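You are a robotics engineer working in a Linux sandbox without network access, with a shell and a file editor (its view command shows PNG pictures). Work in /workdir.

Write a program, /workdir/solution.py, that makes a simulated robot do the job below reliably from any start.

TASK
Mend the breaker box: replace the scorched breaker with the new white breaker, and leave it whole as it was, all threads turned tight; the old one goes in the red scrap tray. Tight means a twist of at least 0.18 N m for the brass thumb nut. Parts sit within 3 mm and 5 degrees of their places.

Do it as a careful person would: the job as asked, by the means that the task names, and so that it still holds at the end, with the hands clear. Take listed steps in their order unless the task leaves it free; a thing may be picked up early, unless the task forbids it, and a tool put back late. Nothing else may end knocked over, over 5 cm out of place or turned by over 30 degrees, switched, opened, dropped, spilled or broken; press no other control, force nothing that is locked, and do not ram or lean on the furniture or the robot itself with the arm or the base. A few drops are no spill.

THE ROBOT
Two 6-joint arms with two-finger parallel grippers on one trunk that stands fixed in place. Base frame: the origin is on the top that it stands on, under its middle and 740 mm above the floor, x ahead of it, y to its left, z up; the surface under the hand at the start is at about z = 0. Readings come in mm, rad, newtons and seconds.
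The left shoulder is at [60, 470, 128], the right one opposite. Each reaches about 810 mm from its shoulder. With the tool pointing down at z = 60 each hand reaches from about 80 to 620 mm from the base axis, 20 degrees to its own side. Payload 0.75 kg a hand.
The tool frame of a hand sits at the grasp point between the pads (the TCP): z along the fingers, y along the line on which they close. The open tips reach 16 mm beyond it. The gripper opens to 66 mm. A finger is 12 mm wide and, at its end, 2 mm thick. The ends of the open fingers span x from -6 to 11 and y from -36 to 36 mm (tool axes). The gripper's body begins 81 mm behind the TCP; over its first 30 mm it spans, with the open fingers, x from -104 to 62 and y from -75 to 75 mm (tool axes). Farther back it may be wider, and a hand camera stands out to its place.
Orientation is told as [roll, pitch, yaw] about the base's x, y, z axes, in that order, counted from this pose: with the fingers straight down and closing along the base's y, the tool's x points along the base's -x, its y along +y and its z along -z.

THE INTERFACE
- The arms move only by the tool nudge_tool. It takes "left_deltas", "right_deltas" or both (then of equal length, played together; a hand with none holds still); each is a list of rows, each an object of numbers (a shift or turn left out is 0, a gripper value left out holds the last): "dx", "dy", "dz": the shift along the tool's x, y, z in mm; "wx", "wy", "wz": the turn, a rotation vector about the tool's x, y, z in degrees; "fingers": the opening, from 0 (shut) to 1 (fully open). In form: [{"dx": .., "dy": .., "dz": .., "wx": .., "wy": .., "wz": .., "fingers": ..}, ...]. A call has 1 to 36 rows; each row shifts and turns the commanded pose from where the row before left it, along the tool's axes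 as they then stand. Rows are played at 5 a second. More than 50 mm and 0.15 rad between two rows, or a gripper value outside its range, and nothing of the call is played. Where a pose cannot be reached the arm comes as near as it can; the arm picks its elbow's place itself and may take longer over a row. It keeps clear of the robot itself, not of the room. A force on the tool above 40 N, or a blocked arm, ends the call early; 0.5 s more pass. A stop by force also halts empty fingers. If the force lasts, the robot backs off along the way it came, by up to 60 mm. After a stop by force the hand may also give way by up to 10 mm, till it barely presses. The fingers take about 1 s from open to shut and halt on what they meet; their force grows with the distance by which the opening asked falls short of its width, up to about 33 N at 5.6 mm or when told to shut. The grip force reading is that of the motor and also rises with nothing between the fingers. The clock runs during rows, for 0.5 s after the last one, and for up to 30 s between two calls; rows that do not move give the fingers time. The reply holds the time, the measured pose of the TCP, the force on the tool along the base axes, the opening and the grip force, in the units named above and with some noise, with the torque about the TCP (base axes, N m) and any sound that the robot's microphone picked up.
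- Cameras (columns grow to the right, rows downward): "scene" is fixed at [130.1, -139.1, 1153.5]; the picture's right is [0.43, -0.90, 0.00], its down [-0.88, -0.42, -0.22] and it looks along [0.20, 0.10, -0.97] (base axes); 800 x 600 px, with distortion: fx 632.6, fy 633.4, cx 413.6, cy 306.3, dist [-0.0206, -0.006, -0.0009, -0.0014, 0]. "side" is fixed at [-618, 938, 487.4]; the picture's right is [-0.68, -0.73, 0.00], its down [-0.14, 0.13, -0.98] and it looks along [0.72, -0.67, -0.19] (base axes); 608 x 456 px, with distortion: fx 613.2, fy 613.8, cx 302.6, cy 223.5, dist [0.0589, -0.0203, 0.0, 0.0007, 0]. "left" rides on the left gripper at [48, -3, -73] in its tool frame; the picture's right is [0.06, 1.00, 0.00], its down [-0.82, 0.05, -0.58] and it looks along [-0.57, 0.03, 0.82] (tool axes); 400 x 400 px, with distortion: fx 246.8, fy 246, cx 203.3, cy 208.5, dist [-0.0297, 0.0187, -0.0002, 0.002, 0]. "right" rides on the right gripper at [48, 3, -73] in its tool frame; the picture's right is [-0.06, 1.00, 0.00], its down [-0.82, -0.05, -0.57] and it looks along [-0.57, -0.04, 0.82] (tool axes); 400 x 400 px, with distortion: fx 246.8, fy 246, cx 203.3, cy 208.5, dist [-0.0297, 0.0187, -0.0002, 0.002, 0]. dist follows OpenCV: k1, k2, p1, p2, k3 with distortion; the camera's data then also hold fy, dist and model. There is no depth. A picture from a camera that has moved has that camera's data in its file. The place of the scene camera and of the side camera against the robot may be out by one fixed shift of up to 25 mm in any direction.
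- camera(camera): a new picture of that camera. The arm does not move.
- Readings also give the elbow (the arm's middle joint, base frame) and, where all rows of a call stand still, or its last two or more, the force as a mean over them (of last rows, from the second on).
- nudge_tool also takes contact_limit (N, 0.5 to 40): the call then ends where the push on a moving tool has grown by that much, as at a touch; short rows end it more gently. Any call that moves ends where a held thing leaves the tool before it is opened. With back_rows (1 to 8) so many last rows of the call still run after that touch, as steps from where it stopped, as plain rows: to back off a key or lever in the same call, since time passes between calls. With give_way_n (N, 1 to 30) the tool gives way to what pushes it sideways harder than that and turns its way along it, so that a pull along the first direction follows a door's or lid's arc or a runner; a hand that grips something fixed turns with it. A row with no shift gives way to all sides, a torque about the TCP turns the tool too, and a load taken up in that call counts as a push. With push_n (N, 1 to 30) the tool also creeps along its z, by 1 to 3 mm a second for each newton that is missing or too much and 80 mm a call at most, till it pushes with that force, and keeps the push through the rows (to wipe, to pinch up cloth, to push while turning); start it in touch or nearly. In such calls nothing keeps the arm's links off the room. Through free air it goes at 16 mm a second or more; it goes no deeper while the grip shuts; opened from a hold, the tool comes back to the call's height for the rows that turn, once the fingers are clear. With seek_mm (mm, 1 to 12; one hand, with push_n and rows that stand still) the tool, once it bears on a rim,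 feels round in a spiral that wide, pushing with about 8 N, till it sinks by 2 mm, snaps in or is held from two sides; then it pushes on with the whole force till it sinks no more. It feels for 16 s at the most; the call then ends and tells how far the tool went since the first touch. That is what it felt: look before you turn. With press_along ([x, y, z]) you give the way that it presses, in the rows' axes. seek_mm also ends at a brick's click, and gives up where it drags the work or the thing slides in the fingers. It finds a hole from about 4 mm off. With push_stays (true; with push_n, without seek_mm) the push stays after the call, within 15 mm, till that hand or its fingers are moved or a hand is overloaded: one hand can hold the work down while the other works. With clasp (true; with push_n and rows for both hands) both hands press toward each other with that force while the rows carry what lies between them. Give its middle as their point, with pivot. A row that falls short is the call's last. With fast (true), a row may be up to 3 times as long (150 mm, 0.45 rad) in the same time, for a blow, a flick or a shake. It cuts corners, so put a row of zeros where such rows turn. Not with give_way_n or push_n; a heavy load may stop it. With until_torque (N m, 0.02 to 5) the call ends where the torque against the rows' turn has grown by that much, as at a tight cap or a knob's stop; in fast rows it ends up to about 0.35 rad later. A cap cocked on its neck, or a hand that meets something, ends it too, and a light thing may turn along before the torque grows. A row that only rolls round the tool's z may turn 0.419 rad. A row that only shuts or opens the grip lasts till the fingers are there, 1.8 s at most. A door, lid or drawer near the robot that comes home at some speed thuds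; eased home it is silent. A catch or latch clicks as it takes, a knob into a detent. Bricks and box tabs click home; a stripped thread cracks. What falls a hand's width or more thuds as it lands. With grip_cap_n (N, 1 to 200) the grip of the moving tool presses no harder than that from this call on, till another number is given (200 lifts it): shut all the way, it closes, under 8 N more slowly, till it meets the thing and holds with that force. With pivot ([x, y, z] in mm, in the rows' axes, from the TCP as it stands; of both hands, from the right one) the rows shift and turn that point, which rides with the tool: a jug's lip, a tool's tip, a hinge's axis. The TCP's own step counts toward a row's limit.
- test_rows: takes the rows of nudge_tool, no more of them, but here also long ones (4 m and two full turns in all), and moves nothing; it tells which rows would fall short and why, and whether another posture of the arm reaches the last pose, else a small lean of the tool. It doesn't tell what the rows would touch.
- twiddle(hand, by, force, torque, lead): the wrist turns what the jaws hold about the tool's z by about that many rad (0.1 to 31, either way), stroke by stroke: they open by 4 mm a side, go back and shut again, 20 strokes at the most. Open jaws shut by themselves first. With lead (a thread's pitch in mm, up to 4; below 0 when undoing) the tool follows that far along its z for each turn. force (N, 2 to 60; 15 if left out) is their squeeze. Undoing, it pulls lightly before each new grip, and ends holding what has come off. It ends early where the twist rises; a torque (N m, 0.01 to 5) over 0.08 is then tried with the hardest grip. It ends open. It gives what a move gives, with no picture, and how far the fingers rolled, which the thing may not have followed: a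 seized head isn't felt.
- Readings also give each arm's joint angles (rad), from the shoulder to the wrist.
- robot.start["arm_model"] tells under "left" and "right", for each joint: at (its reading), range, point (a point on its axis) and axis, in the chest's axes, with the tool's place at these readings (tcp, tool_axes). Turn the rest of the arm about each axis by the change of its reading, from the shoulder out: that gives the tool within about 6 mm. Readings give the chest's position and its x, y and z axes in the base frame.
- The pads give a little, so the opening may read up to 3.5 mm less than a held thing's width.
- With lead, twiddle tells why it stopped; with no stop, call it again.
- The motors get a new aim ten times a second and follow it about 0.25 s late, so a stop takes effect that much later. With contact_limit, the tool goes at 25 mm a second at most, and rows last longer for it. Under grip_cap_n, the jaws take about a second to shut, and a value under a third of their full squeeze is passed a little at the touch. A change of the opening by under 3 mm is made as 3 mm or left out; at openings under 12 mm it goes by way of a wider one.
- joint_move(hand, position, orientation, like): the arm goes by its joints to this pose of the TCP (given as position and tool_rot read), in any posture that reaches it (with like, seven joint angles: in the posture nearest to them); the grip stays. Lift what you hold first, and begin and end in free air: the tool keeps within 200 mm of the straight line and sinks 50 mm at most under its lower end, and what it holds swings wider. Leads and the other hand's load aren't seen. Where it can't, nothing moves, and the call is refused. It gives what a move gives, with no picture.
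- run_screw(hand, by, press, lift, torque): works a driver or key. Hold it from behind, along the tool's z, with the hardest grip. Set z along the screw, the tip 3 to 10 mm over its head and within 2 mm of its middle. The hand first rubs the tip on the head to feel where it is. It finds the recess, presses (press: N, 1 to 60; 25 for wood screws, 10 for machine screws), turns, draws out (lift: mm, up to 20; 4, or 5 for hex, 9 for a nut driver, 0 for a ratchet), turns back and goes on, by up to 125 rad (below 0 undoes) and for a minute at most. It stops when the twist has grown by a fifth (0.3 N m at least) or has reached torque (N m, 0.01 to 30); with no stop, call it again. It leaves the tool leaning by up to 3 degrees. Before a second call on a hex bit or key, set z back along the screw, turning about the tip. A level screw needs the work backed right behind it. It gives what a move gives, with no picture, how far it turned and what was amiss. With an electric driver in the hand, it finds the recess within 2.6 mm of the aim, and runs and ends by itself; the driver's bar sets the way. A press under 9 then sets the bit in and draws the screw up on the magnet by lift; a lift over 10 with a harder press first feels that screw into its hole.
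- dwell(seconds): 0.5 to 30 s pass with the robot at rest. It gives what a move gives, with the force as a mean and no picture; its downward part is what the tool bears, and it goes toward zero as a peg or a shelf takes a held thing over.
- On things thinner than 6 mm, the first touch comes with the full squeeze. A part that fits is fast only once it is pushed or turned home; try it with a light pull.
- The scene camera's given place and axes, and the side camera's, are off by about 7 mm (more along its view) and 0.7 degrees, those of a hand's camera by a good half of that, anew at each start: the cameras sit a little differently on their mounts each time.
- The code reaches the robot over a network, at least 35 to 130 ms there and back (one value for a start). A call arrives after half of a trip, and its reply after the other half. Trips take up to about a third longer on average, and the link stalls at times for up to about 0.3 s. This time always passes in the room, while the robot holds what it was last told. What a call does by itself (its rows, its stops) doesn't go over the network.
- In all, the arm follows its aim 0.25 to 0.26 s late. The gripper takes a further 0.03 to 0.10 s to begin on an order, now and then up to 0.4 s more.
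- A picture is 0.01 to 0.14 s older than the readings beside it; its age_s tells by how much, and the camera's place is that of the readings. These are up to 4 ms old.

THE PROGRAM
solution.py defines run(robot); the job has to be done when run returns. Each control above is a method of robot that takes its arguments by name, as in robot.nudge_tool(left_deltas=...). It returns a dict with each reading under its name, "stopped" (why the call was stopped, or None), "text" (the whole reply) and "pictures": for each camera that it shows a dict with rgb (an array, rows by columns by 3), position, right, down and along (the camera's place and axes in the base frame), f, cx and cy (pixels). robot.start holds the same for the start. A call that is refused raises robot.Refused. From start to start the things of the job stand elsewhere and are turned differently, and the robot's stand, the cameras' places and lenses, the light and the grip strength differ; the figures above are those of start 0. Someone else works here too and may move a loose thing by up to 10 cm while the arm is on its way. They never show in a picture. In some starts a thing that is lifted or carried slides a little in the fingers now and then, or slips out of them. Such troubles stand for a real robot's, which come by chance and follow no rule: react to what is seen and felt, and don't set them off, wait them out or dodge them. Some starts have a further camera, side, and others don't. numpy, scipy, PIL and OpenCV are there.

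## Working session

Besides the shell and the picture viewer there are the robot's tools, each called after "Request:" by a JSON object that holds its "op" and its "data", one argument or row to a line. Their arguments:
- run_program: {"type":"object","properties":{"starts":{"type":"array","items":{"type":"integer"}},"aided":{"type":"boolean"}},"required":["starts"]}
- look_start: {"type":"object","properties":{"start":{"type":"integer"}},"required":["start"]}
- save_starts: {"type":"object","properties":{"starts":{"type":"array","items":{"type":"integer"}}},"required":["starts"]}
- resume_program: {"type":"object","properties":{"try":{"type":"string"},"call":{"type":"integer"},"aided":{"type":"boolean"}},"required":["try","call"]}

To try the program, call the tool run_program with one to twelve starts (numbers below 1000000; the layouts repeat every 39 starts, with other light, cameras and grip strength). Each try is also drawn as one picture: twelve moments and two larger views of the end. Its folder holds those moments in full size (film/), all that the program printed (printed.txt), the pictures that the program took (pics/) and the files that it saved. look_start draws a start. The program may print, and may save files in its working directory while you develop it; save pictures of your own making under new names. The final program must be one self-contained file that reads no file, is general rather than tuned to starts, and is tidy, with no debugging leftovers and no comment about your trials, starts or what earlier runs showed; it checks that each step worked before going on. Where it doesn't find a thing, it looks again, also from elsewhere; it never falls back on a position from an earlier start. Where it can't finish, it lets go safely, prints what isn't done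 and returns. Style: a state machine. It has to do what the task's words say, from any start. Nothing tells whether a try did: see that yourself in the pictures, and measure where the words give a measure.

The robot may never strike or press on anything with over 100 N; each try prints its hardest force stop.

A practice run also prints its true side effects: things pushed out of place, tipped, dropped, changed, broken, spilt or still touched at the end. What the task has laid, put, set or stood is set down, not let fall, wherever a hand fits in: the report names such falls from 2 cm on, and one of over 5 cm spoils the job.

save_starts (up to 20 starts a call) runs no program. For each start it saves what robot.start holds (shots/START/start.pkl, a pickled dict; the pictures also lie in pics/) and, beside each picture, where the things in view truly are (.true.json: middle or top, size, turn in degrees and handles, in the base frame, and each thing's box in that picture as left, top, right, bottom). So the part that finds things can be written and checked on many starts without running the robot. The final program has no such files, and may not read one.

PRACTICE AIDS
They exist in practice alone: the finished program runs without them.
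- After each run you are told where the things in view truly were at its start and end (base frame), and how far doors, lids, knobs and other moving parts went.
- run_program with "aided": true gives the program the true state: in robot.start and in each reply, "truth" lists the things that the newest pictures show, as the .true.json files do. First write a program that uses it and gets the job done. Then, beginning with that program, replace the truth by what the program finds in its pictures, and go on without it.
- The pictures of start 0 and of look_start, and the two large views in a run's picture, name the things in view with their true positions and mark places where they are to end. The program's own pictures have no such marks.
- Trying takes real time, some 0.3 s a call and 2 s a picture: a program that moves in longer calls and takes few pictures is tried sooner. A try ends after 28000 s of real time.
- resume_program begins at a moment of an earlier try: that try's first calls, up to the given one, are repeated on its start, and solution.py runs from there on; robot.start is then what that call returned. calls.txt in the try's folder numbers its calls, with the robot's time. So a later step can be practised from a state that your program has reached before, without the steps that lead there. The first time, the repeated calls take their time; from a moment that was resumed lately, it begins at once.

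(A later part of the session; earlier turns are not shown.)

```bash
cd /workdir; cat dev/vis.py
```

```text
# --------------------------------------------------------------------------
# Seeing: colours tell where a thing may be, its edges tell how it lies.
# --------------------------------------------------------------------------
TEAL, TABLE = (75, 110, 113), (186, 169, 145)          # the board and the table top


class Solid:
    """A rigid thing of blocks (x0, x1, y0, y1, z0, z1, colour) and upright drums (x, y, r, z0, z1, colour).

    If only some of its edges are sharp in a picture, sharp(x, y, z) tells their points.  Its creases may not show at all.
    The points on the wall of a wide drum have a bulge, their normal: they are edges only where the view grazes them.
    """

    def __init__(self, blocks=(), drums=(), sharp=None, creases=True):
        self.drums = list(drums)
        self.low = np.array([block[0:6:2] for block in blocks], float).reshape(-1, 3)
        self.high = np.array([block[1:6:2] for block in blocks], float).reshape(-1, 3)
        self.colours = np.array([piece[-1] for piece in (*blocks, *drums)], float)
        self.hulls, points, tangents = [], [], []
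        for low, high in zip(self.low, self.high):
            self.hulls.append(lattice(*zip(low, high)))
            for axis, length in enumerate(high - low):
                count = int(length / min(3.0, 1.0 + length / 12)) if length > 2.5 else 0
                for corner in ((0, 0), (0, 1), (1, 0), (1, 1)):
                    edge = np.tile(np.where(np.insert(corner, axis, 0), high, low), (count, 1))
                    edge[:, axis] += length * (np.arange(count) + 0.5) / max(count, 1)
                    points.append(edge)
                    tangents.append(np.tile(np.eye(3)[axis], (count, 1)))
        bulges = [np.zeros_like(edge) for edge in points]
        for x, y, radius, z0, z1, _ in drums:
            angle = np.linspace(0, 2 * math.pi, 48 if radius > 5.5 else 24 if radius > 2.7 else 12, endpoint=False)
            ring = np.c_[np.cos(angle), np.sin(angle), np.zeros(len(angle))]
            for z in (z0, z1, *np.linspace(z0, z1, 7)[1:-1])[:7 if radius > 5.5 else 2]:
                points.append((x, y, z) + radius * ring)
                tangents.append(np.cross((0, 0, 1), ring) if z in (z0, z1) else np.tile((0, 0, 1), (len(ring), 1)))
                bulges.append(ring * (z not in (z0, z1)))
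            self.hulls.append(np.vstack([(x, y, z) + radius * ring for z in (z0, z1)]))
        kept = [sharp is None or sharp(*point) for point in np.vstack(points)]
        self.points, self.tangents, self.bulges = (np.vstack(each)[kept] for each in (points, tangents, bulges))
        self.creases = np.full(len(self.points), creases)

    def cast(self, eye, rays):
        """For each ray: its parameter at the first hit (inf for none), and the colour and the normal there."""
        rays = np.where(np.abs(rays) < 1e-9, 1e-9, rays)
        one, other = (self.low - eye) / rays[:, None], (self.high - eye) / rays[:, None]
        enter, leave = np.minimum(one, other), np.maximum(one, other).min(2)
        normals, enter = [-np.eye(3)[enter.argmax(2)] * np.sign(rays)[:, None]], enter.max(2)
        hits = [np.where((enter < leave) & (enter > 0), enter, np.inf)]
        for x, y, radius, z0, z1, _ in self.drums:
            offset = eye[:2] - (x, y)
            a, b = (rays[:, :2] ** 2).sum(1), rays[:, :2] @ offset
            square = b * b - a * (offset @ offset - radius ** 2)
            root = np.sqrt(np.maximum(square, 0))
            one, other = (z0 - eye[2]) / rays[:, 2], (z1 - eye[2]) / rays[:, 2]
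            cap, wall = np.minimum(one, other), (-b - root) / a
            enter, leave = np.maximum(cap, wall), np.minimum(np.maximum(one, other), (-b + root) / a)
            hits.append(np.where((square > 0) & (enter < leave) & (enter > 0), enter, np.inf)[:, None])
            outward = np.c_[unit(offset + wall[:, None] * rays[:, :2]), np.zeros(len(rays))]
            normals.append(np.where((cap > wall)[:, None], -np.sign(rays) * (0, 0, 1), outward)[:, None])
        hits = np.hstack(hits)
        row, first = np.arange(len(rays)), hits.argmin(1)
        return hits[row, first], self.colours[first], np.hstack(normals)[row, first]


class Group:
    """Several (solid, pose) that act as one solid."""

    def __init__(self, placed):
        self.placed = list(placed)

    def points(self):
        return np.vstack([apply(T, solid.points) for solid, T in self.placed])

    def tangents(self):
        return np.vstack([solid.tangents @ T[:3, :3].T for solid, T in self.placed])

    def bulges(self):
        return np.vstack([solid.bulges @ T[:3, :3].T for solid, T in self.placed])

    def creases(self):
        return np.concatenate([solid.creases for solid, _ in self.placed])

    def hulls(self):
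        return [apply(T, hull) for solid, T in self.placed for hull in solid.hulls]

    def colours(self):
        return [colour for solid, _ in self.placed for colour in solid.colours]

    def cast(self, eye, rays):
        near, colour, normal = np.full(len(rays), np.inf), np.zeros((len(rays), 3)), np.zeros((len(rays), 3))
        for solid, T in self.placed:
            hit, paint, facing = solid.cast(apply(inv(T), eye), rays @ T[:3, :3])
            nearer = hit < near
            near[nearer], colour[nearer], normal[nearer] = hit[nearer], paint[nearer], facing[nearer] @ T[:3, :3].T
        return near, colour, normal


def chroma(rgb):
    rgb = np.asarray(rgb, np.float32) + 8
    return np.log(rgb[..., 0::2] / rgb[..., 1:2])


def tinted(tints, colour, slack=0.0):
    """Which of these chromas pass for a colour; strong colours vary more."""
    wanted = chroma(colour)
    return np.linalg.norm(tints - wanted, axis=-1) < 0.075 + 0.3 * np.linalg.norm(wanted, axis=-1) + slack


class View:
    """One picture with the pose of its camera; free marks the pixels that the hand does not hide."""

    def __init__(self, picture, camera=None):
        self.smooth = cv2.GaussianBlur(picture["rgb"].astype(np.float32), (0, 0), 0.6)
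        self.focal = np.array([picture["f"], picture.get("fy", picture["f"])])
        self.centre = np.array([picture["cx"], picture["cy"]])
        self.dist = np.array(picture.get("dist", np.zeros(5)), float)
        axes = Rotation.from_matrix(np.array([picture[k] for k in ("right", "down", "along")]).T).as_matrix()
        self.camera = pose(picture["position"], axes) if camera is None else camera
        self.free = np.zeros(self.smooth.shape[:2], np.uint8)
        self.free[4:-4, 4:-4] = 1

    @property
    def eye(self):
        return self.camera[:3, 3]

    def project(self, points):
        local = apply(inv(self.camera), points)
        x, y = np.clip(local[:, :2] / np.maximum(local[:, 2:], 1.0), -2, 2).T
        k1, k2, p1, p2 = self.dist[:4]
        square = x * x + y * y
        gain = 1 + k1 * square + k2 * square ** 2
        bent = np.c_[x * gain + 2 * p1 * x * y + p2 * (square + 2 * x * x),
                     y * gain + 2 * p2 * x * y + p1 * (square + 2 * y * y)]
        return np.where(local[:, 2:] > 5, bent * self.focal + self.centre, -1000.0)

    def rays(self, pixels):
        matrix = np.array([[self.focal[0], 0, self.centre[0]], [0, self.focal[1], self.centre[1]], [0, 0, 1]])
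        plane = cv2.undistortPoints(np.asarray(pixels, float).reshape(-1, 1, 2), matrix, self.dist).reshape(-1, 2)
        return np.c_[plane, np.ones(len(plane))] @ self.camera[:3, :3].T

    def pixels_per_mm(self, point):
        return self.focal[0] / np.linalg.norm(point - self.eye)

    def read(self, image, pixels):
        """The values of an image of the picture's size; 0 outside of it."""
        column, row = np.round(pixels).astype(int).T
        inside = (column >= 0) & (row >= 0) & (column < image.shape[1]) & (row < image.shape[0])
        return image[row * inside, column * inside] * inside

    def shadow(self, hulls, margin=0):
        """The pixels that these convex hulls cover, and a margin round them."""
        covered = np.zeros_like(self.free)
        for hull in hulls:
            pixels = self.project(hull)
            pixels = pixels[pixels[:, 0] > -1000]
            if len(pixels) > 2:
                cv2.fillConvexPoly(covered, cv2.convexHull(np.round(pixels).astype(np.int32)), 1)
        return cv2.dilate(covered, np.ones((2 * margin + 1,) * 2, np.uint8)) > 0

    def balanced(self):
        """Chroma and brightness without the camera's cast and exposure, going by the board and the table."""
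        tints, light = chroma(cv2.GaussianBlur(self.smooth, (0, 0), 0.8)), self.smooth.mean(2)
        usable = (self.free > 0) & (light > 40)
        counts = np.histogram2d(*tints[usable].T, bins=np.linspace(-0.81, 0.81, 82))[0]
        counts = np.sqrt(cv2.GaussianBlur(counts, (0, 0), 1.5))
        casts = lattice(range(-10, 11), range(-10, 11)).astype(int)
        score = sum(weight * counts[tuple((casts + np.round(chroma(colour) / 0.02).astype(int) + 40).T)]
                    for colour, weight in ((TEAL, 1.0), (TABLE, 0.7), ((200, 200, 200), 0.4)))
        tints = tints - 0.02 * casts[(score * (1 - (casts ** 2).sum(1) / 500)).argmax()]
        gains = np.concatenate([light[usable & tinted(tints, colour)] / np.mean(colour) for colour in (TEAL, TABLE)])
        return tints, light / (np.percentile(gains, 65) if len(gains) else 1.0)

    def shows(self, colour, slack=0.0):
        tints, light = self.balanced
        return tinted(tints, colour, slack) & (light > np.mean(colour) * (0.62 if np.ptp(colour) < 20 else 0.3))

    def paint(self, colours):
        """How these colours of a model look in the view."""
        return colours

    def colours_at(self, pixels):
        pixels = pixels.astype(np.float32)
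        return cv2.remap(self.smooth, pixels[..., 0], pixels[..., 1], cv2.INTER_LINEAR,
                         borderMode=cv2.BORDER_REPLICATE)

    def normals(self, points, tangents):
        pixels = self.project(points)
        along = unit(self.project(points + 0.1 * tangents) - pixels)
        return pixels, along[:, ::-1] * (1, -1)

    def steps(self, pixels, normals, reach):
        """Across the edges: offsets along the normals, and the step in colour, in chroma and the brightness there."""
        offsets = np.arange(-reach - 2, reach + 2.01, 0.5)
        line = pixels[:, None] + offsets[:, None] * normals[:, None]
        along = (normals[:, ::-1] * (1, -1))[:, None]
        profile = sum(self.colours_at(line + k * along) for k in (-1.2, 0, 1.2)) / 3
        tints = chroma(profile)
        return offsets[3:-3], profile[:, 4:-2] - profile[:, 2:-4], tints[:, 6:] - tints[:, :-6], profile[:, 3:-3].mean(2)


class KeyedView(View):
    """A view in two tones: one colour where that shows, and the table's elsewhere."""

    def __init__(self, view, colour):
        self.__dict__.update(view.__dict__, colour=colour)
        self.smooth = cv2.GaussianBlur(np.where(view.shows(colour)[..., None], colour, TABLE).astype(np.float32), (0, 0), 1)

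    def paint(self, colours):
        return np.where(tinted(chroma(colours), self.colour, 0.15)[..., None], self.colour, TABLE)


class Outline:
    """Those edge points of a solid that a view should show, with the colour step expected across each."""

    def __init__(self, view, solid, T, others=(), most=2500):
        scene = Group([(solid, T), *others])
        points, tangents = apply(T, solid.points), solid.tangents @ T[:3, :3].T
        grazed = np.abs((solid.bulges @ T[:3, :3].T * unit(points - view.eye)).sum(1)) < 0.12
        index = np.flatnonzero(view.read(view.free, view.project(points)) & grazed)
        index = index[::len(index) // most + 1]
        rays = points[index] - view.eye
        index = index[scene.cast(view.eye, rays)[0] > 1 - 0.25 / np.linalg.norm(rays, axis=1)]
        rays = points[index] - view.eye
        distance = np.linalg.norm(rays, axis=1)
        across = np.cross(tangents[index], unit(rays))
        clear = np.linalg.norm(across, axis=1) > 0.3
        across = unit(across) * 1.3 * distance[:, None] / view.focal[0]
        near, colour, normal = map(np.array, zip(*(scene.cast(view.eye, rays + k * across) for k in (-1, 1))))
        colour[np.isinf(near)], normal[np.isinf(near)] = TABLE, (0, 0, 1)
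        colour = view.paint(colour)
        step = colour[1] - colour[0]
        lit = np.diff(colour * (0.6 + 0.4 * np.maximum(normal[..., 2:], 0)), axis=0)[0]
        gap = np.ptp(np.minimum(near, 9), axis=0) * distance
        creased = ((normal[0] * normal[1]).sum(1) < 0.7) | (gap > 12)
        keep = clear & ((np.linalg.norm(step, axis=1) > 45) | (creased & solid.creases[index]))
        index = index[keep]
        self.points, self.tangents = solid.points[index], solid.tangents[index]
        pixels, normals = view.normals(points[index], tangents[index])
        side = np.sign(((view.project(points[index] + across[keep]) - pixels) * normals).sum(1))
        self.sure = ((np.linalg.norm(lit, axis=1) > 60) & ((step * lit).sum(1) >= 0))[keep]
        self.step = unit(lit[keep]) * (side * self.sure)[:, None]
        self.tint = np.diff(chroma(colour), axis=0)[0][keep] * side[:, None]

    def place(self, view, T):
        return view.normals(apply(T, self.points), self.tangents @ T[:3, :3].T)

    def edges(self, view, T, reach):
        """Up to three picture edges near each point: pixels, normals, their offsets and their worth."""
        pixels, normals = self.place(view, T)
        offsets, steps, tints, brightness = view.steps(pixels, normals, reach)
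        size = np.linalg.norm(steps, axis=2)
        agrees = (steps * self.step[:, None]).sum(2) / np.maximum(size, 1e-6)
        gain = np.where(self.sure[:, None], np.clip(0.6 + agrees, 0, 1), 0.8) / (brightness + 40)
        before, here, after = size[:, :-2], size[:, 1:-1], size[:, 2:]
        worth = np.clip((here * gain[:, 1:-1] - 0.02) / 0.08, 0, 1) * ((here >= before) & (here > after))
        contrast = (self.tint ** 2).sum(1, keepdims=True)
        tinged = (tints[:, 1:-1] * self.tint[:, None]).sum(2) / np.maximum(contrast, 0.01)
        worth *= np.where(contrast > 0.3, np.clip(5 * tinged - 0.5, 0, 1), 1.0)
        best = np.argsort(-worth * (1 + here / 1000) * (1 - 0.3 * np.abs(offsets[1:-1]) / reach), axis=1)[:, :3]
        place = offsets[1:-1] + 0.25 * (before - after) / np.minimum(before - 2 * here + after, -1e-6)
        return pixels, normals, np.take_along_axis(place, best, 1), np.take_along_axis(worth, best, 1)


Fit = collections.namedtuple("Fit", "pose share count")   # count edge points were found, this share of those expected
PROBES = np.diag(spread(0.01, 0.005))


def merit(found):
    return found.share * found.count / (found.count + 25)


def fit(view, solid, T, doubt, others=(), pivot=None, reaches=(8, 5, 3, 2)):
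    """Refine the pose T of a solid, which is right within doubt: a twist about the pivot, or about itself."""
    pivot = T if pivot is None else pivot
    carried, twist = inv(pivot) @ T, np.zeros(6)
    for reach in reaches:
        outline = Outline(view, solid, T, others)
        if len(outline.points) < 10:
            return Fit(T, 0.0, 0)
        pixels, normals, offsets, worth = outline.edges(view, T, reach)

        def moved(v):
            return ((view.project(apply(pivot @ from_twist(v) @ carried, outline.points)) - pixels) * normals).sum(1)

        slope = np.stack([(moved(twist + probe) - moved(twist)) / probe.sum() for probe in PROBES], 1)
        for width in np.geomspace(0.6 * reach, max(0.2 * reach, 0.6), 5):
            misses = offsets - moved(twist)[:, None]
            weights = worth / (1 + (misses / width) ** 2) ** 2
            row, choice = np.arange(len(misses)), weights.argmax(1)
            miss, weight = misses[row, choice], weights[row, choice] / (1.5 * width) ** 2
            normal = slope.T @ (slope * weight[:, None]) + np.diag(doubt ** -2.0)
            twist = twist + np.linalg.solve(normal, slope.T @ (weight * miss) - twist / doubt ** 2)
        T = pivot @ from_twist(twist) @ carried
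    found = (np.abs(miss) < 0.9) & (worth[row, choice] > 0.1)
    return Fit(T, found.mean(), int(found.sum()))


def search(view, solid, guesses, reach, others, slack):
    """Slide guessed poses, turned wrong by up to slack degrees, over the picture by up to reach mm.

    Gives (score, pose, middle of its outline, shift in pixels) for each, the best first.
    """
    points = apply(guesses[0], solid.points)
    scale = view.pixels_per_mm(points.mean(0))
    coarse = np.clip(scale * np.linalg.norm(points.std(0)) * math.radians(slack) / 1.6, 1.0, 5.0)
    small = cv2.resize(cv2.GaussianBlur(view.smooth, (0, 0), coarse), None, fx=1 / coarse, fy=1 / coarse)
    free = cv2.resize(view.free.astype(np.float32), small.shape[1::-1], interpolation=cv2.INTER_AREA) > 0.99
    gain = (free / (small.mean(2) + 40))[..., None].astype(np.float32)
    span = int(min(reach * scale, 130) / coarse) + 1
    slopes = [np.pad(cv2.Sobel(small, cv2.CV_32F, *order) * gain / 8, ((span + 1,) * 2, (span + 1,) * 2, (0, 0)))
              for order in ((1, 0), (0, 1))]
    results = []
    for T in guesses:
        outline = Outline(view, solid, T, others, most=600)
        if len(outline.points) < 10:
            continue
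        pixels, normals = outline.place(view, T)
        score = np.zeros((2 * span + 1,) * 2, np.float32)
        for pixel, normal, sure, wanted in zip(pixels, normals.astype(np.float32), outline.sure, outline.step):
            column, row = np.round((pixel + 0.5) / coarse + 0.5).astype(int)
            window = np.s_[row:row + 2 * span + 1, column:column + 2 * span + 1]
            step = normal[0] * slopes[0][window] + normal[1] * slopes[1][window]
            score += np.clip(step @ wanted.astype(np.float32), -0.02, 0.05) if sure else 0.5 * np.minimum(np.abs(step).max(2), 0.05)
        shift = (np.array(np.unravel_index(score.argmax(), score.shape))[::-1] - span) * coarse
        results.append((score.max() / (len(pixels) + 20), T, apply(T, outline.points).mean(0), shift))
    return sorted(results, key=lambda result: -result[0])


def align(view, solid, guesses, doubt, reach, others=(), pivot=None, slack=3.0, keep=2):
    """The best fit that begins from any of the guesses, each slid to where it matches the picture."""
    best = Fit(guesses[0], 0.0, 0)
    for _, T, middle, shift in search(view, solid, guesses, reach, others, slack)[:keep]:
        about = T if pivot is None else pivot
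        local, twist = apply(inv(about), [middle]), np.zeros(6)
        wanted = view.project([middle])[0] + shift
        for _ in range(3):
            at = np.array([view.project(apply(about @ from_twist(twist + v), local))[0] for v in (np.zeros(6), *PROBES)])
            slope = ((at[1:] - at[0]) / PROBES.sum(1)[:, None]).T * doubt
            twist = twist + doubt * np.linalg.lstsq(slope, wanted - at[0], rcond=None)[0]
        T = about @ from_twist(twist) @ inv(about) @ T
        found = fit(view, solid, T, doubt, others, pivot, (12, 8, 5, 3, 2))
        best = max(best, fit(view, solid, found.pose, doubt, others, pivot, (4, 2)), key=merit)
    return best


def track(view, solid, T, doubt, reach, others=(), pivot=None, turns=((0, 0, 0),), drops=(0,), enough=0.7):
    """Fit a solid near T; if too small a share of it fits, also try it turned, dropped and slid by up to reach mm."""
    near = fit(view, solid, T, doubt, others, pivot)
    if near.share > enough:
        return near
    about = T if pivot is None else pivot
    guesses = [raised(about @ turned(*each) @ inv(about) @ T, -drop) for each in turns for drop in drops]
    far = align(view, solid, guesses, doubt, reach, others, pivot, keep=1 + len(drops))
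    return far if merit(far) > merit(near) + 0.06 else near


def track_lean(view, solid, T, doubt, reach, others, pivot, leans=(), drops=(0,)):
    """Fit a slim thing of one colour; its edges look much alike at other leans about the pivot's y, so these must fit far better."""
    keyed, fits = KeyedView(view, solid.colours[0]), []
    for lean in (0, *leans):
        guesses = [raised(pivot @ turned(y=lean) @ inv(pivot) @ T, -drop) for drop in drops]
        rough = align(keyed, solid, guesses, doubt, reach, others, pivot).pose
        fits.append(fit(view, solid, rough, doubt, others, rough @ inv(T) @ pivot, (3, 2)))
    best = max(fits, key=lambda found: found.share * (found.count > 30))
    return best if best.share > fits[0].share + 0.14 else fits[0]
```

```bash
cd /workdir; cat dev/hand.py
```

```text
# --------------------------------------------------------------------------
# Moving: a hand with soft joints whose readings are corrected by its camera.
# --------------------------------------------------------------------------
FULL_OPENING = 66.0
FINGER_EDGES = (((8.4, 1.9, 15.9), (13.4, 12.7, -8.8), 14),      # outline of one finger; y from its pad
                ((8.4, -0.1, 15.9), (-1.4, -0.1, 15.9), 6),
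                ((-1.4, -0.1, 15.9), (-22.1, 5.7, -40.8), 22))
FINGER_HULL = np.array([(9.6, -1, 17), (-3, -1, 17), (-28, 6, -50), (-28, 60, -50), (19, 60, -50), (19, 28, -32)])
HAND_BODY = lattice(np.linspace(-104, 62, 12), np.linspace(-75, 75, 11), (-74, -111))    # with a margin
MOUNTS = {"left": pose((48, -3, -73), turn((-0.4902, -0.4611, 1.4598))),
          "right": pose((48, 3, -73), turn((-0.4691, -0.4983, 1.5745)))}
JOINTS = [0, 1, 3, 4, 5, 6]
JOINT_PLAY = np.radians([0.15, 0.8, 0.55, 0.14, 0.3, 0.2])       # how far a joint trails its aim, at first guess
JOINT_JERK = np.radians([0.05, 0.14, 0.12, 0.07, 0.12, 0.14])    # scatter of a step that goes on the same way
JOINT_STILL = np.radians([0.015, 0.03, 0.03, 0.05, 0.04, 0.08])  # smaller steps are left out
JOINT_PACE = np.array([0.06, 0.06, 0.08, 0.12, 0.12, 0.13])      # rad a row through free air
ELBOW_ROOM = 30.0                                                # how far an elbow may stand out beyond its shoulder
CRUISE = 106.0                                                   # nothing on the table is this tall
SLIDE = 15.0                                                     # how far a load may slide down in the fingers
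BLOCKED = 27.0                                                   # N, more than the joints' friction makes
STILL = {"dx": 0.0}


class Trouble(Exception):
    """A step did not work."""


def hand_points(opening):
    """Points on the fingers and the body of a hand, in its tool frame."""
    tip, root = lattice((-3, 3, 9), (0, 3), (16,)), lattice((-40, -8, 25), (0, 42), (-80,))
    finger = np.linspace(tip, root, 25).reshape(-1, 3) + (0, opening / 2, 0)
    return np.vstack([finger, finger * (1, -1, 1), HAND_BODY])


class Kinematics:
    def __init__(self, start, side):
        model, chest = start["arm_model"][side], pose(start["chest position"], np.array(start["chest axes"]).T)
        self.at, self.range = np.array(model["at"])[JOINTS], np.array(model["range"])[JOINTS]
        self.points = apply(chest, model["point"])[JOINTS]
        self.axes = unit(np.array(model["axis"])[JOINTS] @ chest[:3, :3].T)
        self.tool = chest @ pose(model["tcp"], Rotation.from_matrix(np.array(model["tool_axes"]).T).as_matrix())
        self.shoulder = self.points[1]
        self.mirror = np.sign(self.axes[0, 2])                   # the sense of the first and the last joint

    def forward(self, angles):
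        """The tool's pose, its slope by each joint, and the elbow's place."""
        T, axes, points = np.eye(4), [], []
        for axis, point, spin in zip(self.axes, self.points, turn(self.axes * (angles - self.at)[:, None])):
            axes.append(T[:3, :3] @ axis)
            points.append(apply(T, point))
            T = T @ pose(point - spin @ point, spin)
        T = T @ self.tool
        return T, np.hstack([np.cross(axes, T[:3, 3] - np.array(points)), axes]).T, points[2]

    def inverse(self, goal, angles):
        """Joint angles near the given ones for a tool pose, or None."""
        for _ in range(40):
            T, slope, _ = self.forward(angles)
            miss = np.r_[goal[:3, 3] - T[:3, 3], turn_vector(goal[:3, :3] @ T[:3, :3].T)]
            if np.abs(miss / spread(0.01, 0.002)).max() < 1:
                return angles
            step = np.linalg.lstsq(slope, miss, rcond=None)[0]
            angles = angles + step * min(1.0, 0.35 / np.abs(step).max())
        return None

    def allows(self, angles, elbow_room=ELBOW_ROOM):
        return (angles is not None and (angles > self.range[:, 0] + 0.03).all() and (angles < self.range[:, 1] - 0.03).all()
                and abs(self.forward(angles)[2][1]) < abs(self.shoulder[1]) + elbow_room)


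class Hand:
    def __init__(self, robot, side):
        self.robot, self.side = robot, side
        self.arm = Kinematics(robot.start, side)
        self.mount = MOUNTS[side]
        self.shift, self.tilt = np.zeros(3), np.eye(3)       # true pose against the read one
        self.width_offset = 0.0
        self.play = JOINT_PLAY.copy()                        # by this much a moving joint trails its aim
        self.lag_doubt = np.array([np.diag([play, 0.3 * play]) ** 2 for play in JOINT_PLAY])    # of each aim and play
        self.going = np.zeros(6)                             # the way each joint went last; 0 amid its play
        self.load, self.grip, self.grasp = None, None, None  # the part held, how, and its pose in the tool frame
        self.share = 0.0                                     # of that part's edges, the most that a picture has shown
        self.jolted, self.knocked = False, False             # whether it may have turned since, a little or a lot
        self.pops, self.snaps = 0, 0                         # catches heard to open and to shut
        self.read(robot.start)
        self.aim = self.angles.copy()

    def read(self, reply):
        self.reply = reply
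        axes = Rotation.from_euler("xyz", reply[self.side + "_tool_rot"]).as_matrix() @ TOOL_DOWN
        self.reading = pose(reply[self.side + "_position"], axes)
        rounded = np.array(reply[self.side + "_joint angles"])[JOINTS]
        exact = self.arm.inverse(self.reading, rounded)
        self.angles = rounded if exact is None else exact
        self.width = reply[self.side + "_grip_width"] + self.width_offset
        self.force = np.array(reply[self.side + "_contact_force"])
        self.twist = reply[self.side + "_wrist_torque"][2]

    @property
    def pose(self):
        return self.as_true(self.reading)

    @property
    def wrist(self):
        """The roll of the wrist in degrees, clockwise as seen from above."""
        return self.arm.mirror * math.degrees(self.angles[5])

    @property
    def carried(self):
        return [] if self.load is None else [(self.load.solid, self.pose @ self.grasp)]

    def holds(self):
        return abs(self.width + 1.5 - self.grip.width) < 4

    def slip(self):
        """The twist about the pads by which the load lies otherwise than its grip was planned."""
        return to_twist(pose(-PADS) @ self.grasp @ self.grip.pose @ pose(PADS))

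    def squared_grasp(self):
        """The grasp as the pads force it to be: its slide along them and its turn about their axis are all that is kept."""
        return pose(PADS) @ from_twist(self.slip() * (1, 0, 1, 0, 1, 0)) @ pose(-PADS) @ inv(self.grip.pose)

    def as_true(self, T):
        return pose(T[:3, 3] + self.shift, self.tilt @ T[:3, :3])

    def as_read(self, T):
        return pose(T[:3, 3] - self.shift, self.tilt.T @ T[:3, :3])

    def correct(self, true_pose):
        self.shift = true_pose[:3, 3] - self.reading[:3, 3]
        self.tilt = turn(turn_vector(true_pose[:3, :3] @ self.reading[:3, :3].T))

    # ---- planning ----

    def distance(self, point):
        return np.linalg.norm((point - self.arm.shoulder)[:2])

    def posture(self, goal, near=None):
        """The joint angles with the elbow up that give a true pose, or None."""
        goal = self.as_read(goal)
        if near is None:
            heading = math.atan2(*(goal[:3, 3] - self.arm.shoulder)[1::-1])
            roll = math.radians(wrap(math.degrees(heading) - hand_yaw(goal)))
            near = np.array([self.arm.mirror * heading, 0.3, 1.5, 0.0, 1.35, self.arm.mirror * roll])
        angles = self.arm.inverse(goal, near)
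        return angles if self.arm.allows(angles) else None

    def reach(self, goal, near=None, most=30):
        """The goal with the fingers leant, from or toward the shoulder, as little as the arm asks, and its posture."""
        axis = np.cross(unit((goal[:3, 3] - self.arm.shoulder) * (1, 1, 0)), (0, 0, 1))
        for lean in np.radians(sorted(range(-most, most + 1, 2), key=abs)):
            leant = swung(goal, goal[:3, 3], lean * axis)
            angles = self.posture(leant, near)
            if angles is not None and angles[2] > 0.4:
                return leant, angles
        raise Trouble("the %s hand cannot reach %s" % (self.side, goal[:3, 3].round()))

    def reaches(self, goal, most=0):
        try:
            return self.reach(goal, most=most) is not None
        except Trouble:
            return False

    def way_to(self, goal, step, angle_step=5.5):
        """Joint angles along the straight way to a true pose, turning round the side that the wrist allows."""
        goal, start = self.as_read(goal), self.reading
        spin = turn_vector(goal[:3, :3] @ start[:3, :3].T)
        line = goal[:3, 3] - start[:3, 3]
        size = np.linalg.norm(spin)
        for spin in (spin, spin * (1 - 2 * math.pi / size)) if size > 0.5 else (spin,):
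            count = max(1, math.ceil(np.linalg.norm(line) / step), math.ceil(np.degrees(np.linalg.norm(spin)) / angle_step))
            way = [self.angles]
            for part in np.arange(1, count + 1) / count:
                way.append(self.arm.inverse(pose(start[:3, 3] + part * line, turn(part * spin) @ start[:3, :3]), way[-1]))
                if not self.arm.allows(way[-1], ELBOW_ROOM + 15):
                    break
            else:
                return way[1:]
        return None

    # ---- moving ----

    def call(self, rows, **options):
        """Play rows; returns why they stopped early, or None."""
        self.read(self.robot.nudge_tool(**{self.side + "_deltas": rows}, **options))
        heard = self.reply.get("heard") or ""
        self.pops, self.snaps = self.pops + heard.count("pop"), self.snaps + heard.count("snap")
        stop = self.reply["stopped"] or next((key for key in self.reply if "out of reach" in key), None)
        if stop:
            self.aim, self.going = self.angles.copy(), np.zeros(6)
        return stop

    def rows_to(self, aim):
        def rows_for(change):
            twist = to_twist(change)
            if np.linalg.norm(twist[:3]) > 48 or np.linalg.norm(twist[3:]) > 0.145:
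                half = from_twist(twist / 2)
                return rows_for(half) + rows_for(inv(half) @ change)
            return [dict(zip(("dx", "dy", "dz", "wx", "wy", "wz"), np.r_[twist[:3], np.degrees(twist[3:])].tolist()))]

        before, self.aim = self.aim, aim
        return rows_for(inv(self.arm.forward(before)[0]) @ self.arm.forward(aim)[0])

    def follow(self, way, rest=0, free=True, **options):
        """Pass through joint angles, each joint's aim leading by its play."""
        if way is None:
            raise Trouble("the %s hand cannot reach its goal" % self.side)
        before, at, going, rows = self.angles, self.angles, np.zeros(6), []
        for angles in way:
            moving = np.abs(angles - at) > JOINT_STILL
            going, at = np.where(moving, np.sign(angles - at), going), np.where(moving, angles, at)
            rows += self.rows_to(np.where(moving, angles + going * self.play, self.aim))
        self.going = np.where(going == 0, self.going, going)
        rows += [STILL] * rest
        for first in range(0, len(rows), 36):
            stop = self.call(rows[first:first + 36], **options)
            if stop:
                raise Trouble("the %s hand was stopped: %s" % (self.side, stop))
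        if free:
            self.learn_play(going, self.angles - before)

    def learn_play(self, going, gone):
        """A Kalman step on the aim, which is never read, and the play of each joint that was told to go."""
        self.lag_doubt[:, 0, 0] += ((0.1 + 2.5 * np.abs(gone).max()) * JOINT_PLAY) ** 2
        self.lag_doubt[:, 1, 1] += (0.04 * JOINT_PLAY) ** 2
        for j in np.flatnonzero(going):
            way, doubt = going[j], self.lag_doubt[j]
            surprise = self.aim[j] - self.angles[j] - way * self.play[j]
            if -0.003 < gone[j] * way < JOINT_STILL[j]:
                surprise = way * max(way * surprise + JOINT_JERK[j], 0.0)
            linked = doubt @ (1, way)
            gain = linked / (linked @ (1, way) + JOINT_JERK[j] ** 2)
            self.aim[j] -= gain[0] * surprise
            self.play[j] = np.clip(self.play[j] + gain[1] * surprise, 0.4 * JOINT_PLAY[j], 1.8 * JOINT_PLAY[j])
            doubt -= np.outer(gain, linked)

    def move(self, goal, step=30.0, **options):
        """Go straight to a true pose."""
        self.follow(self.way_to(goal, step), **options)

    def travel(self, goal, **options):
        """Rise, and go over all things on the table to a goal or to above it, all joints turning evenly."""
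        points = hand_points(self.width)
        if self.load is not None:
            points = np.vstack([points, apply(self.grasp, self.load.shell) + (0, 0, SLIDE)])

        def lack(T):
            return max(0.0, CRUISE - apply(T, points)[:, 2].min())

        for tries in itertools.count():
            if lack(self.pose) < 5:
                break
            if tries > 3:
                raise Trouble("the %s hand does not rise" % self.side)
            heights = np.arange(lack(self.pose) + 2, 0, -20)[::-1]
            self.follow([self.reach(raised(self.pose, height), self.angles)[1] for height in heights])
        way, end = [], self.reach(raised(goal, lack(goal)))[1]
        for angles in np.linspace(self.angles, end, math.ceil(np.abs((end - self.angles) / JOINT_PACE).max()) + 2)[1:]:
            T = self.as_true(self.arm.forward(angles)[0])
            way.append(self.reach(raised(T, lack(T)), angles)[1] if lack(T) > 2 else angles)
        self.follow(way, **options)

    def miss(self, goal, point=(0, 0, 0)):
        """The twist that would bring a point of the tool to where the goal has it."""
        now = self.pose
        return np.r_[apply(goal, point) - apply(now, point), turn_vector(goal[:3, :3] @ now[:3, :3].T)]

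    def adjust(self, goal, limits, point=(0, 0, 0), **options):
        """One small move toward a goal, by those joints that bring more than they scatter."""
        slope = self.arm.forward(self.angles)[1]
        slope[:3] += np.cross(slope[3:].T, self.pose[:3, :3] @ point).T
        slope, miss = slope / limits[:, None], self.miss(goal, point) / limits

        def plan(used):
            step = np.linalg.lstsq(slope * used, miss, rcond=1e-7)[0] * used
            scatter = np.where(step * self.going > 0, JOINT_JERK, JOINT_JERK + 0.15 * JOINT_PLAY) * used
            return ((miss - slope @ step) ** 2).sum() + ((slope * scatter) ** 2).sum(), step

        step = min(map(plan, np.array(list(itertools.product((0, 1), repeat=6)))[1:]), key=lambda each: each[0])[1]
        self.follow([self.angles + step * min(1.0, 0.12 / np.abs(step).max())], **options)

    def settle(self, goal, across=1.0, height=2.0, angle=0.8, point=(0, 0, 0)):
        """Adjust until the hand is within these limits of the goal; they widen if that takes long."""
        limits = spread((across, across, height), angle)
        for tries in range(16):
            miss = self.miss(goal, point) / limits
            if max(np.hypot(*miss[:2]), abs(miss[2]), np.linalg.norm(miss[3:])) <= 1 + 0.012 * tries ** 2:
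                return
            if np.linalg.norm(self.force) > BLOCKED:
                break
            self.adjust(goal, limits, point)
        raise Trouble("the %s hand does not get to its goal" % self.side)

    def push(self, force, way=(0, 0, -1), rows=8, **options):
        """Creep along a way in the base frame till the hand pushes so hard; the aim then leads by 7 mm and 1 more a newton."""
        if not self.call([STILL] * rows, push_n=force, press_along=(way @ self.pose[:3, :3]).tolist(), **options):
            aim = self.arm.forward(self.aim)[0]
            crept = np.multiply(way, 7 + force - (aim - self.reading)[:3, 3] @ way)
            self.aim, self.going = self.arm.inverse(pose(crept) @ aim, self.aim), np.zeros(6)
            self.lag_doubt[:, 0, 0] += (0.5 * JOINT_PLAY) ** 2

    def fingers_row(self, opening):
        return {"fingers": opening / FULL_OPENING}

    def roll_rows(self, degrees, step=23.5):
        """Rows that turn the wrist alone; above 0 is clockwise as seen from above."""
        count = max(1, math.ceil(abs(degrees) / step))
        self.aim[5] += self.arm.mirror * math.radians(degrees)
        self.going[5] = self.arm.mirror * np.sign(degrees)
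        return [{"wz": degrees / count}] * count

    def relax_rows(self):
        """Rows that take the strain off the joints, so that a jolt moves none of them."""
        self.going = np.zeros(6)
        return self.rows_to(self.angles.copy())

    def open(self, opening):
        self.load = None
        self.call([self.fingers_row(min(opening, FULL_OPENING)), STILL])

    def shut(self, force):
        self.call(self.relax_rows() + [self.fingers_row(0), STILL], grip_cap_n=force)

    # ---- its camera ----

    def look(self):
        view = View(self.robot.camera(camera=self.side)["pictures"][self.side], self.pose @ self.mount)
        finger = FINGER_HULL + (0, self.width / 2, 0)
        view.free[view.shadow([apply(self.pose, finger * (1, side, 1)) for side in (-1, 1)])] = 0
        return view

    def find_camera(self):
        """Fit the camera's place on the hand to the outline of the fingers at three openings; tells whether it fits."""
        shots = []
        for opening in (18.0, 42.0, FULL_OPENING):
            self.open(opening)
            self.call([STILL])
            shots.append((View(self.robot.camera(camera=self.side)["pictures"][self.side]), self.width - self.width_offset))
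        parts = [np.linspace(0.15, 0.9, count)[:, None] for *_, count in FINGER_EDGES]
        line = np.vstack([np.add(a, part * np.subtract(b, a)) for (a, b, _), part in zip(FINGER_EDGES, parts)])
        along = np.vstack([np.tile(unit(np.subtract(b, a)), (count, 1)) for a, b, count in FINGER_EDGES])

        def both(points, width=0.0):
            return np.vstack([(points + (0, width / 2, 0)) * (1, side, 1) for side in (-1, 1)])

        def outline(view, width, v):
            view.camera = pose(v[:3] + MOUNTS[self.side][:3, 3], turn(v[3:6]) @ MOUNTS[self.side][:3, :3])
            pixels, normals = view.normals(both(line, width + v[6]), both(along))
            inside = view.project(both(np.tile((-3.0, 10.0, -10.0), (len(line), 1)), width))
            return pixels, normals * np.sign(((pixels - inside) * normals).sum(1, keepdims=True))

        def misses(v):
            return np.concatenate([((outline(*shot, v)[0] - found) * normals).sum(1)
                                   for shot, (found, normals) in zip(shots, edges)])

        doubt, v = np.r_[spread(4.0, 0.25), 0.4], np.zeros(7)
        grid = np.stack(np.meshgrid(*[np.arange(-15, 15.1, 1.5)] * 3), -1).reshape(-1, 1, 3)
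        score = 0.0
        for view, width in shots:
            normals = outline(view, width, v)[1]
            pixels = view.project((both(line, width) - grid).reshape(-1, 3)).reshape(len(grid), -1, 2)
            rise = view.colours_at(pixels + 4 * normals).max(2) - view.colours_at(pixels - 4 * normals).max(2)
            score = score + np.clip(rise, -20, 60).sum(1)
        v[:3] = grid[score.argmax(), 0]
        for reach in (7, 4, 2):
            edges = []
            for view, width in shots:
                pixels, normals = outline(view, width, v)
                offsets, steps = view.steps(pixels, normals, reach)[:2]
                rise = np.maximum(steps.mean(2), 0)
                weight = rise ** 4 * (np.abs(offsets - offsets[rise.argmax(1), None]) < 2.1) + 1e-9
                edges.append((pixels + normals * ((weight @ offsets) / weight.sum(1))[:, None], normals))
            v = least_squares(lambda v: np.r_[np.arcsinh(misses(v) / 0.4), 0.5 * v / doubt], v, x_scale=doubt).x
        if (np.abs(misses(v)) < 0.7).mean() < 0.7:
            return False
        outline(*shots[0], v)
        self.mount, self.width_offset = shots[0][0].camera, v[6]
        return True
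```

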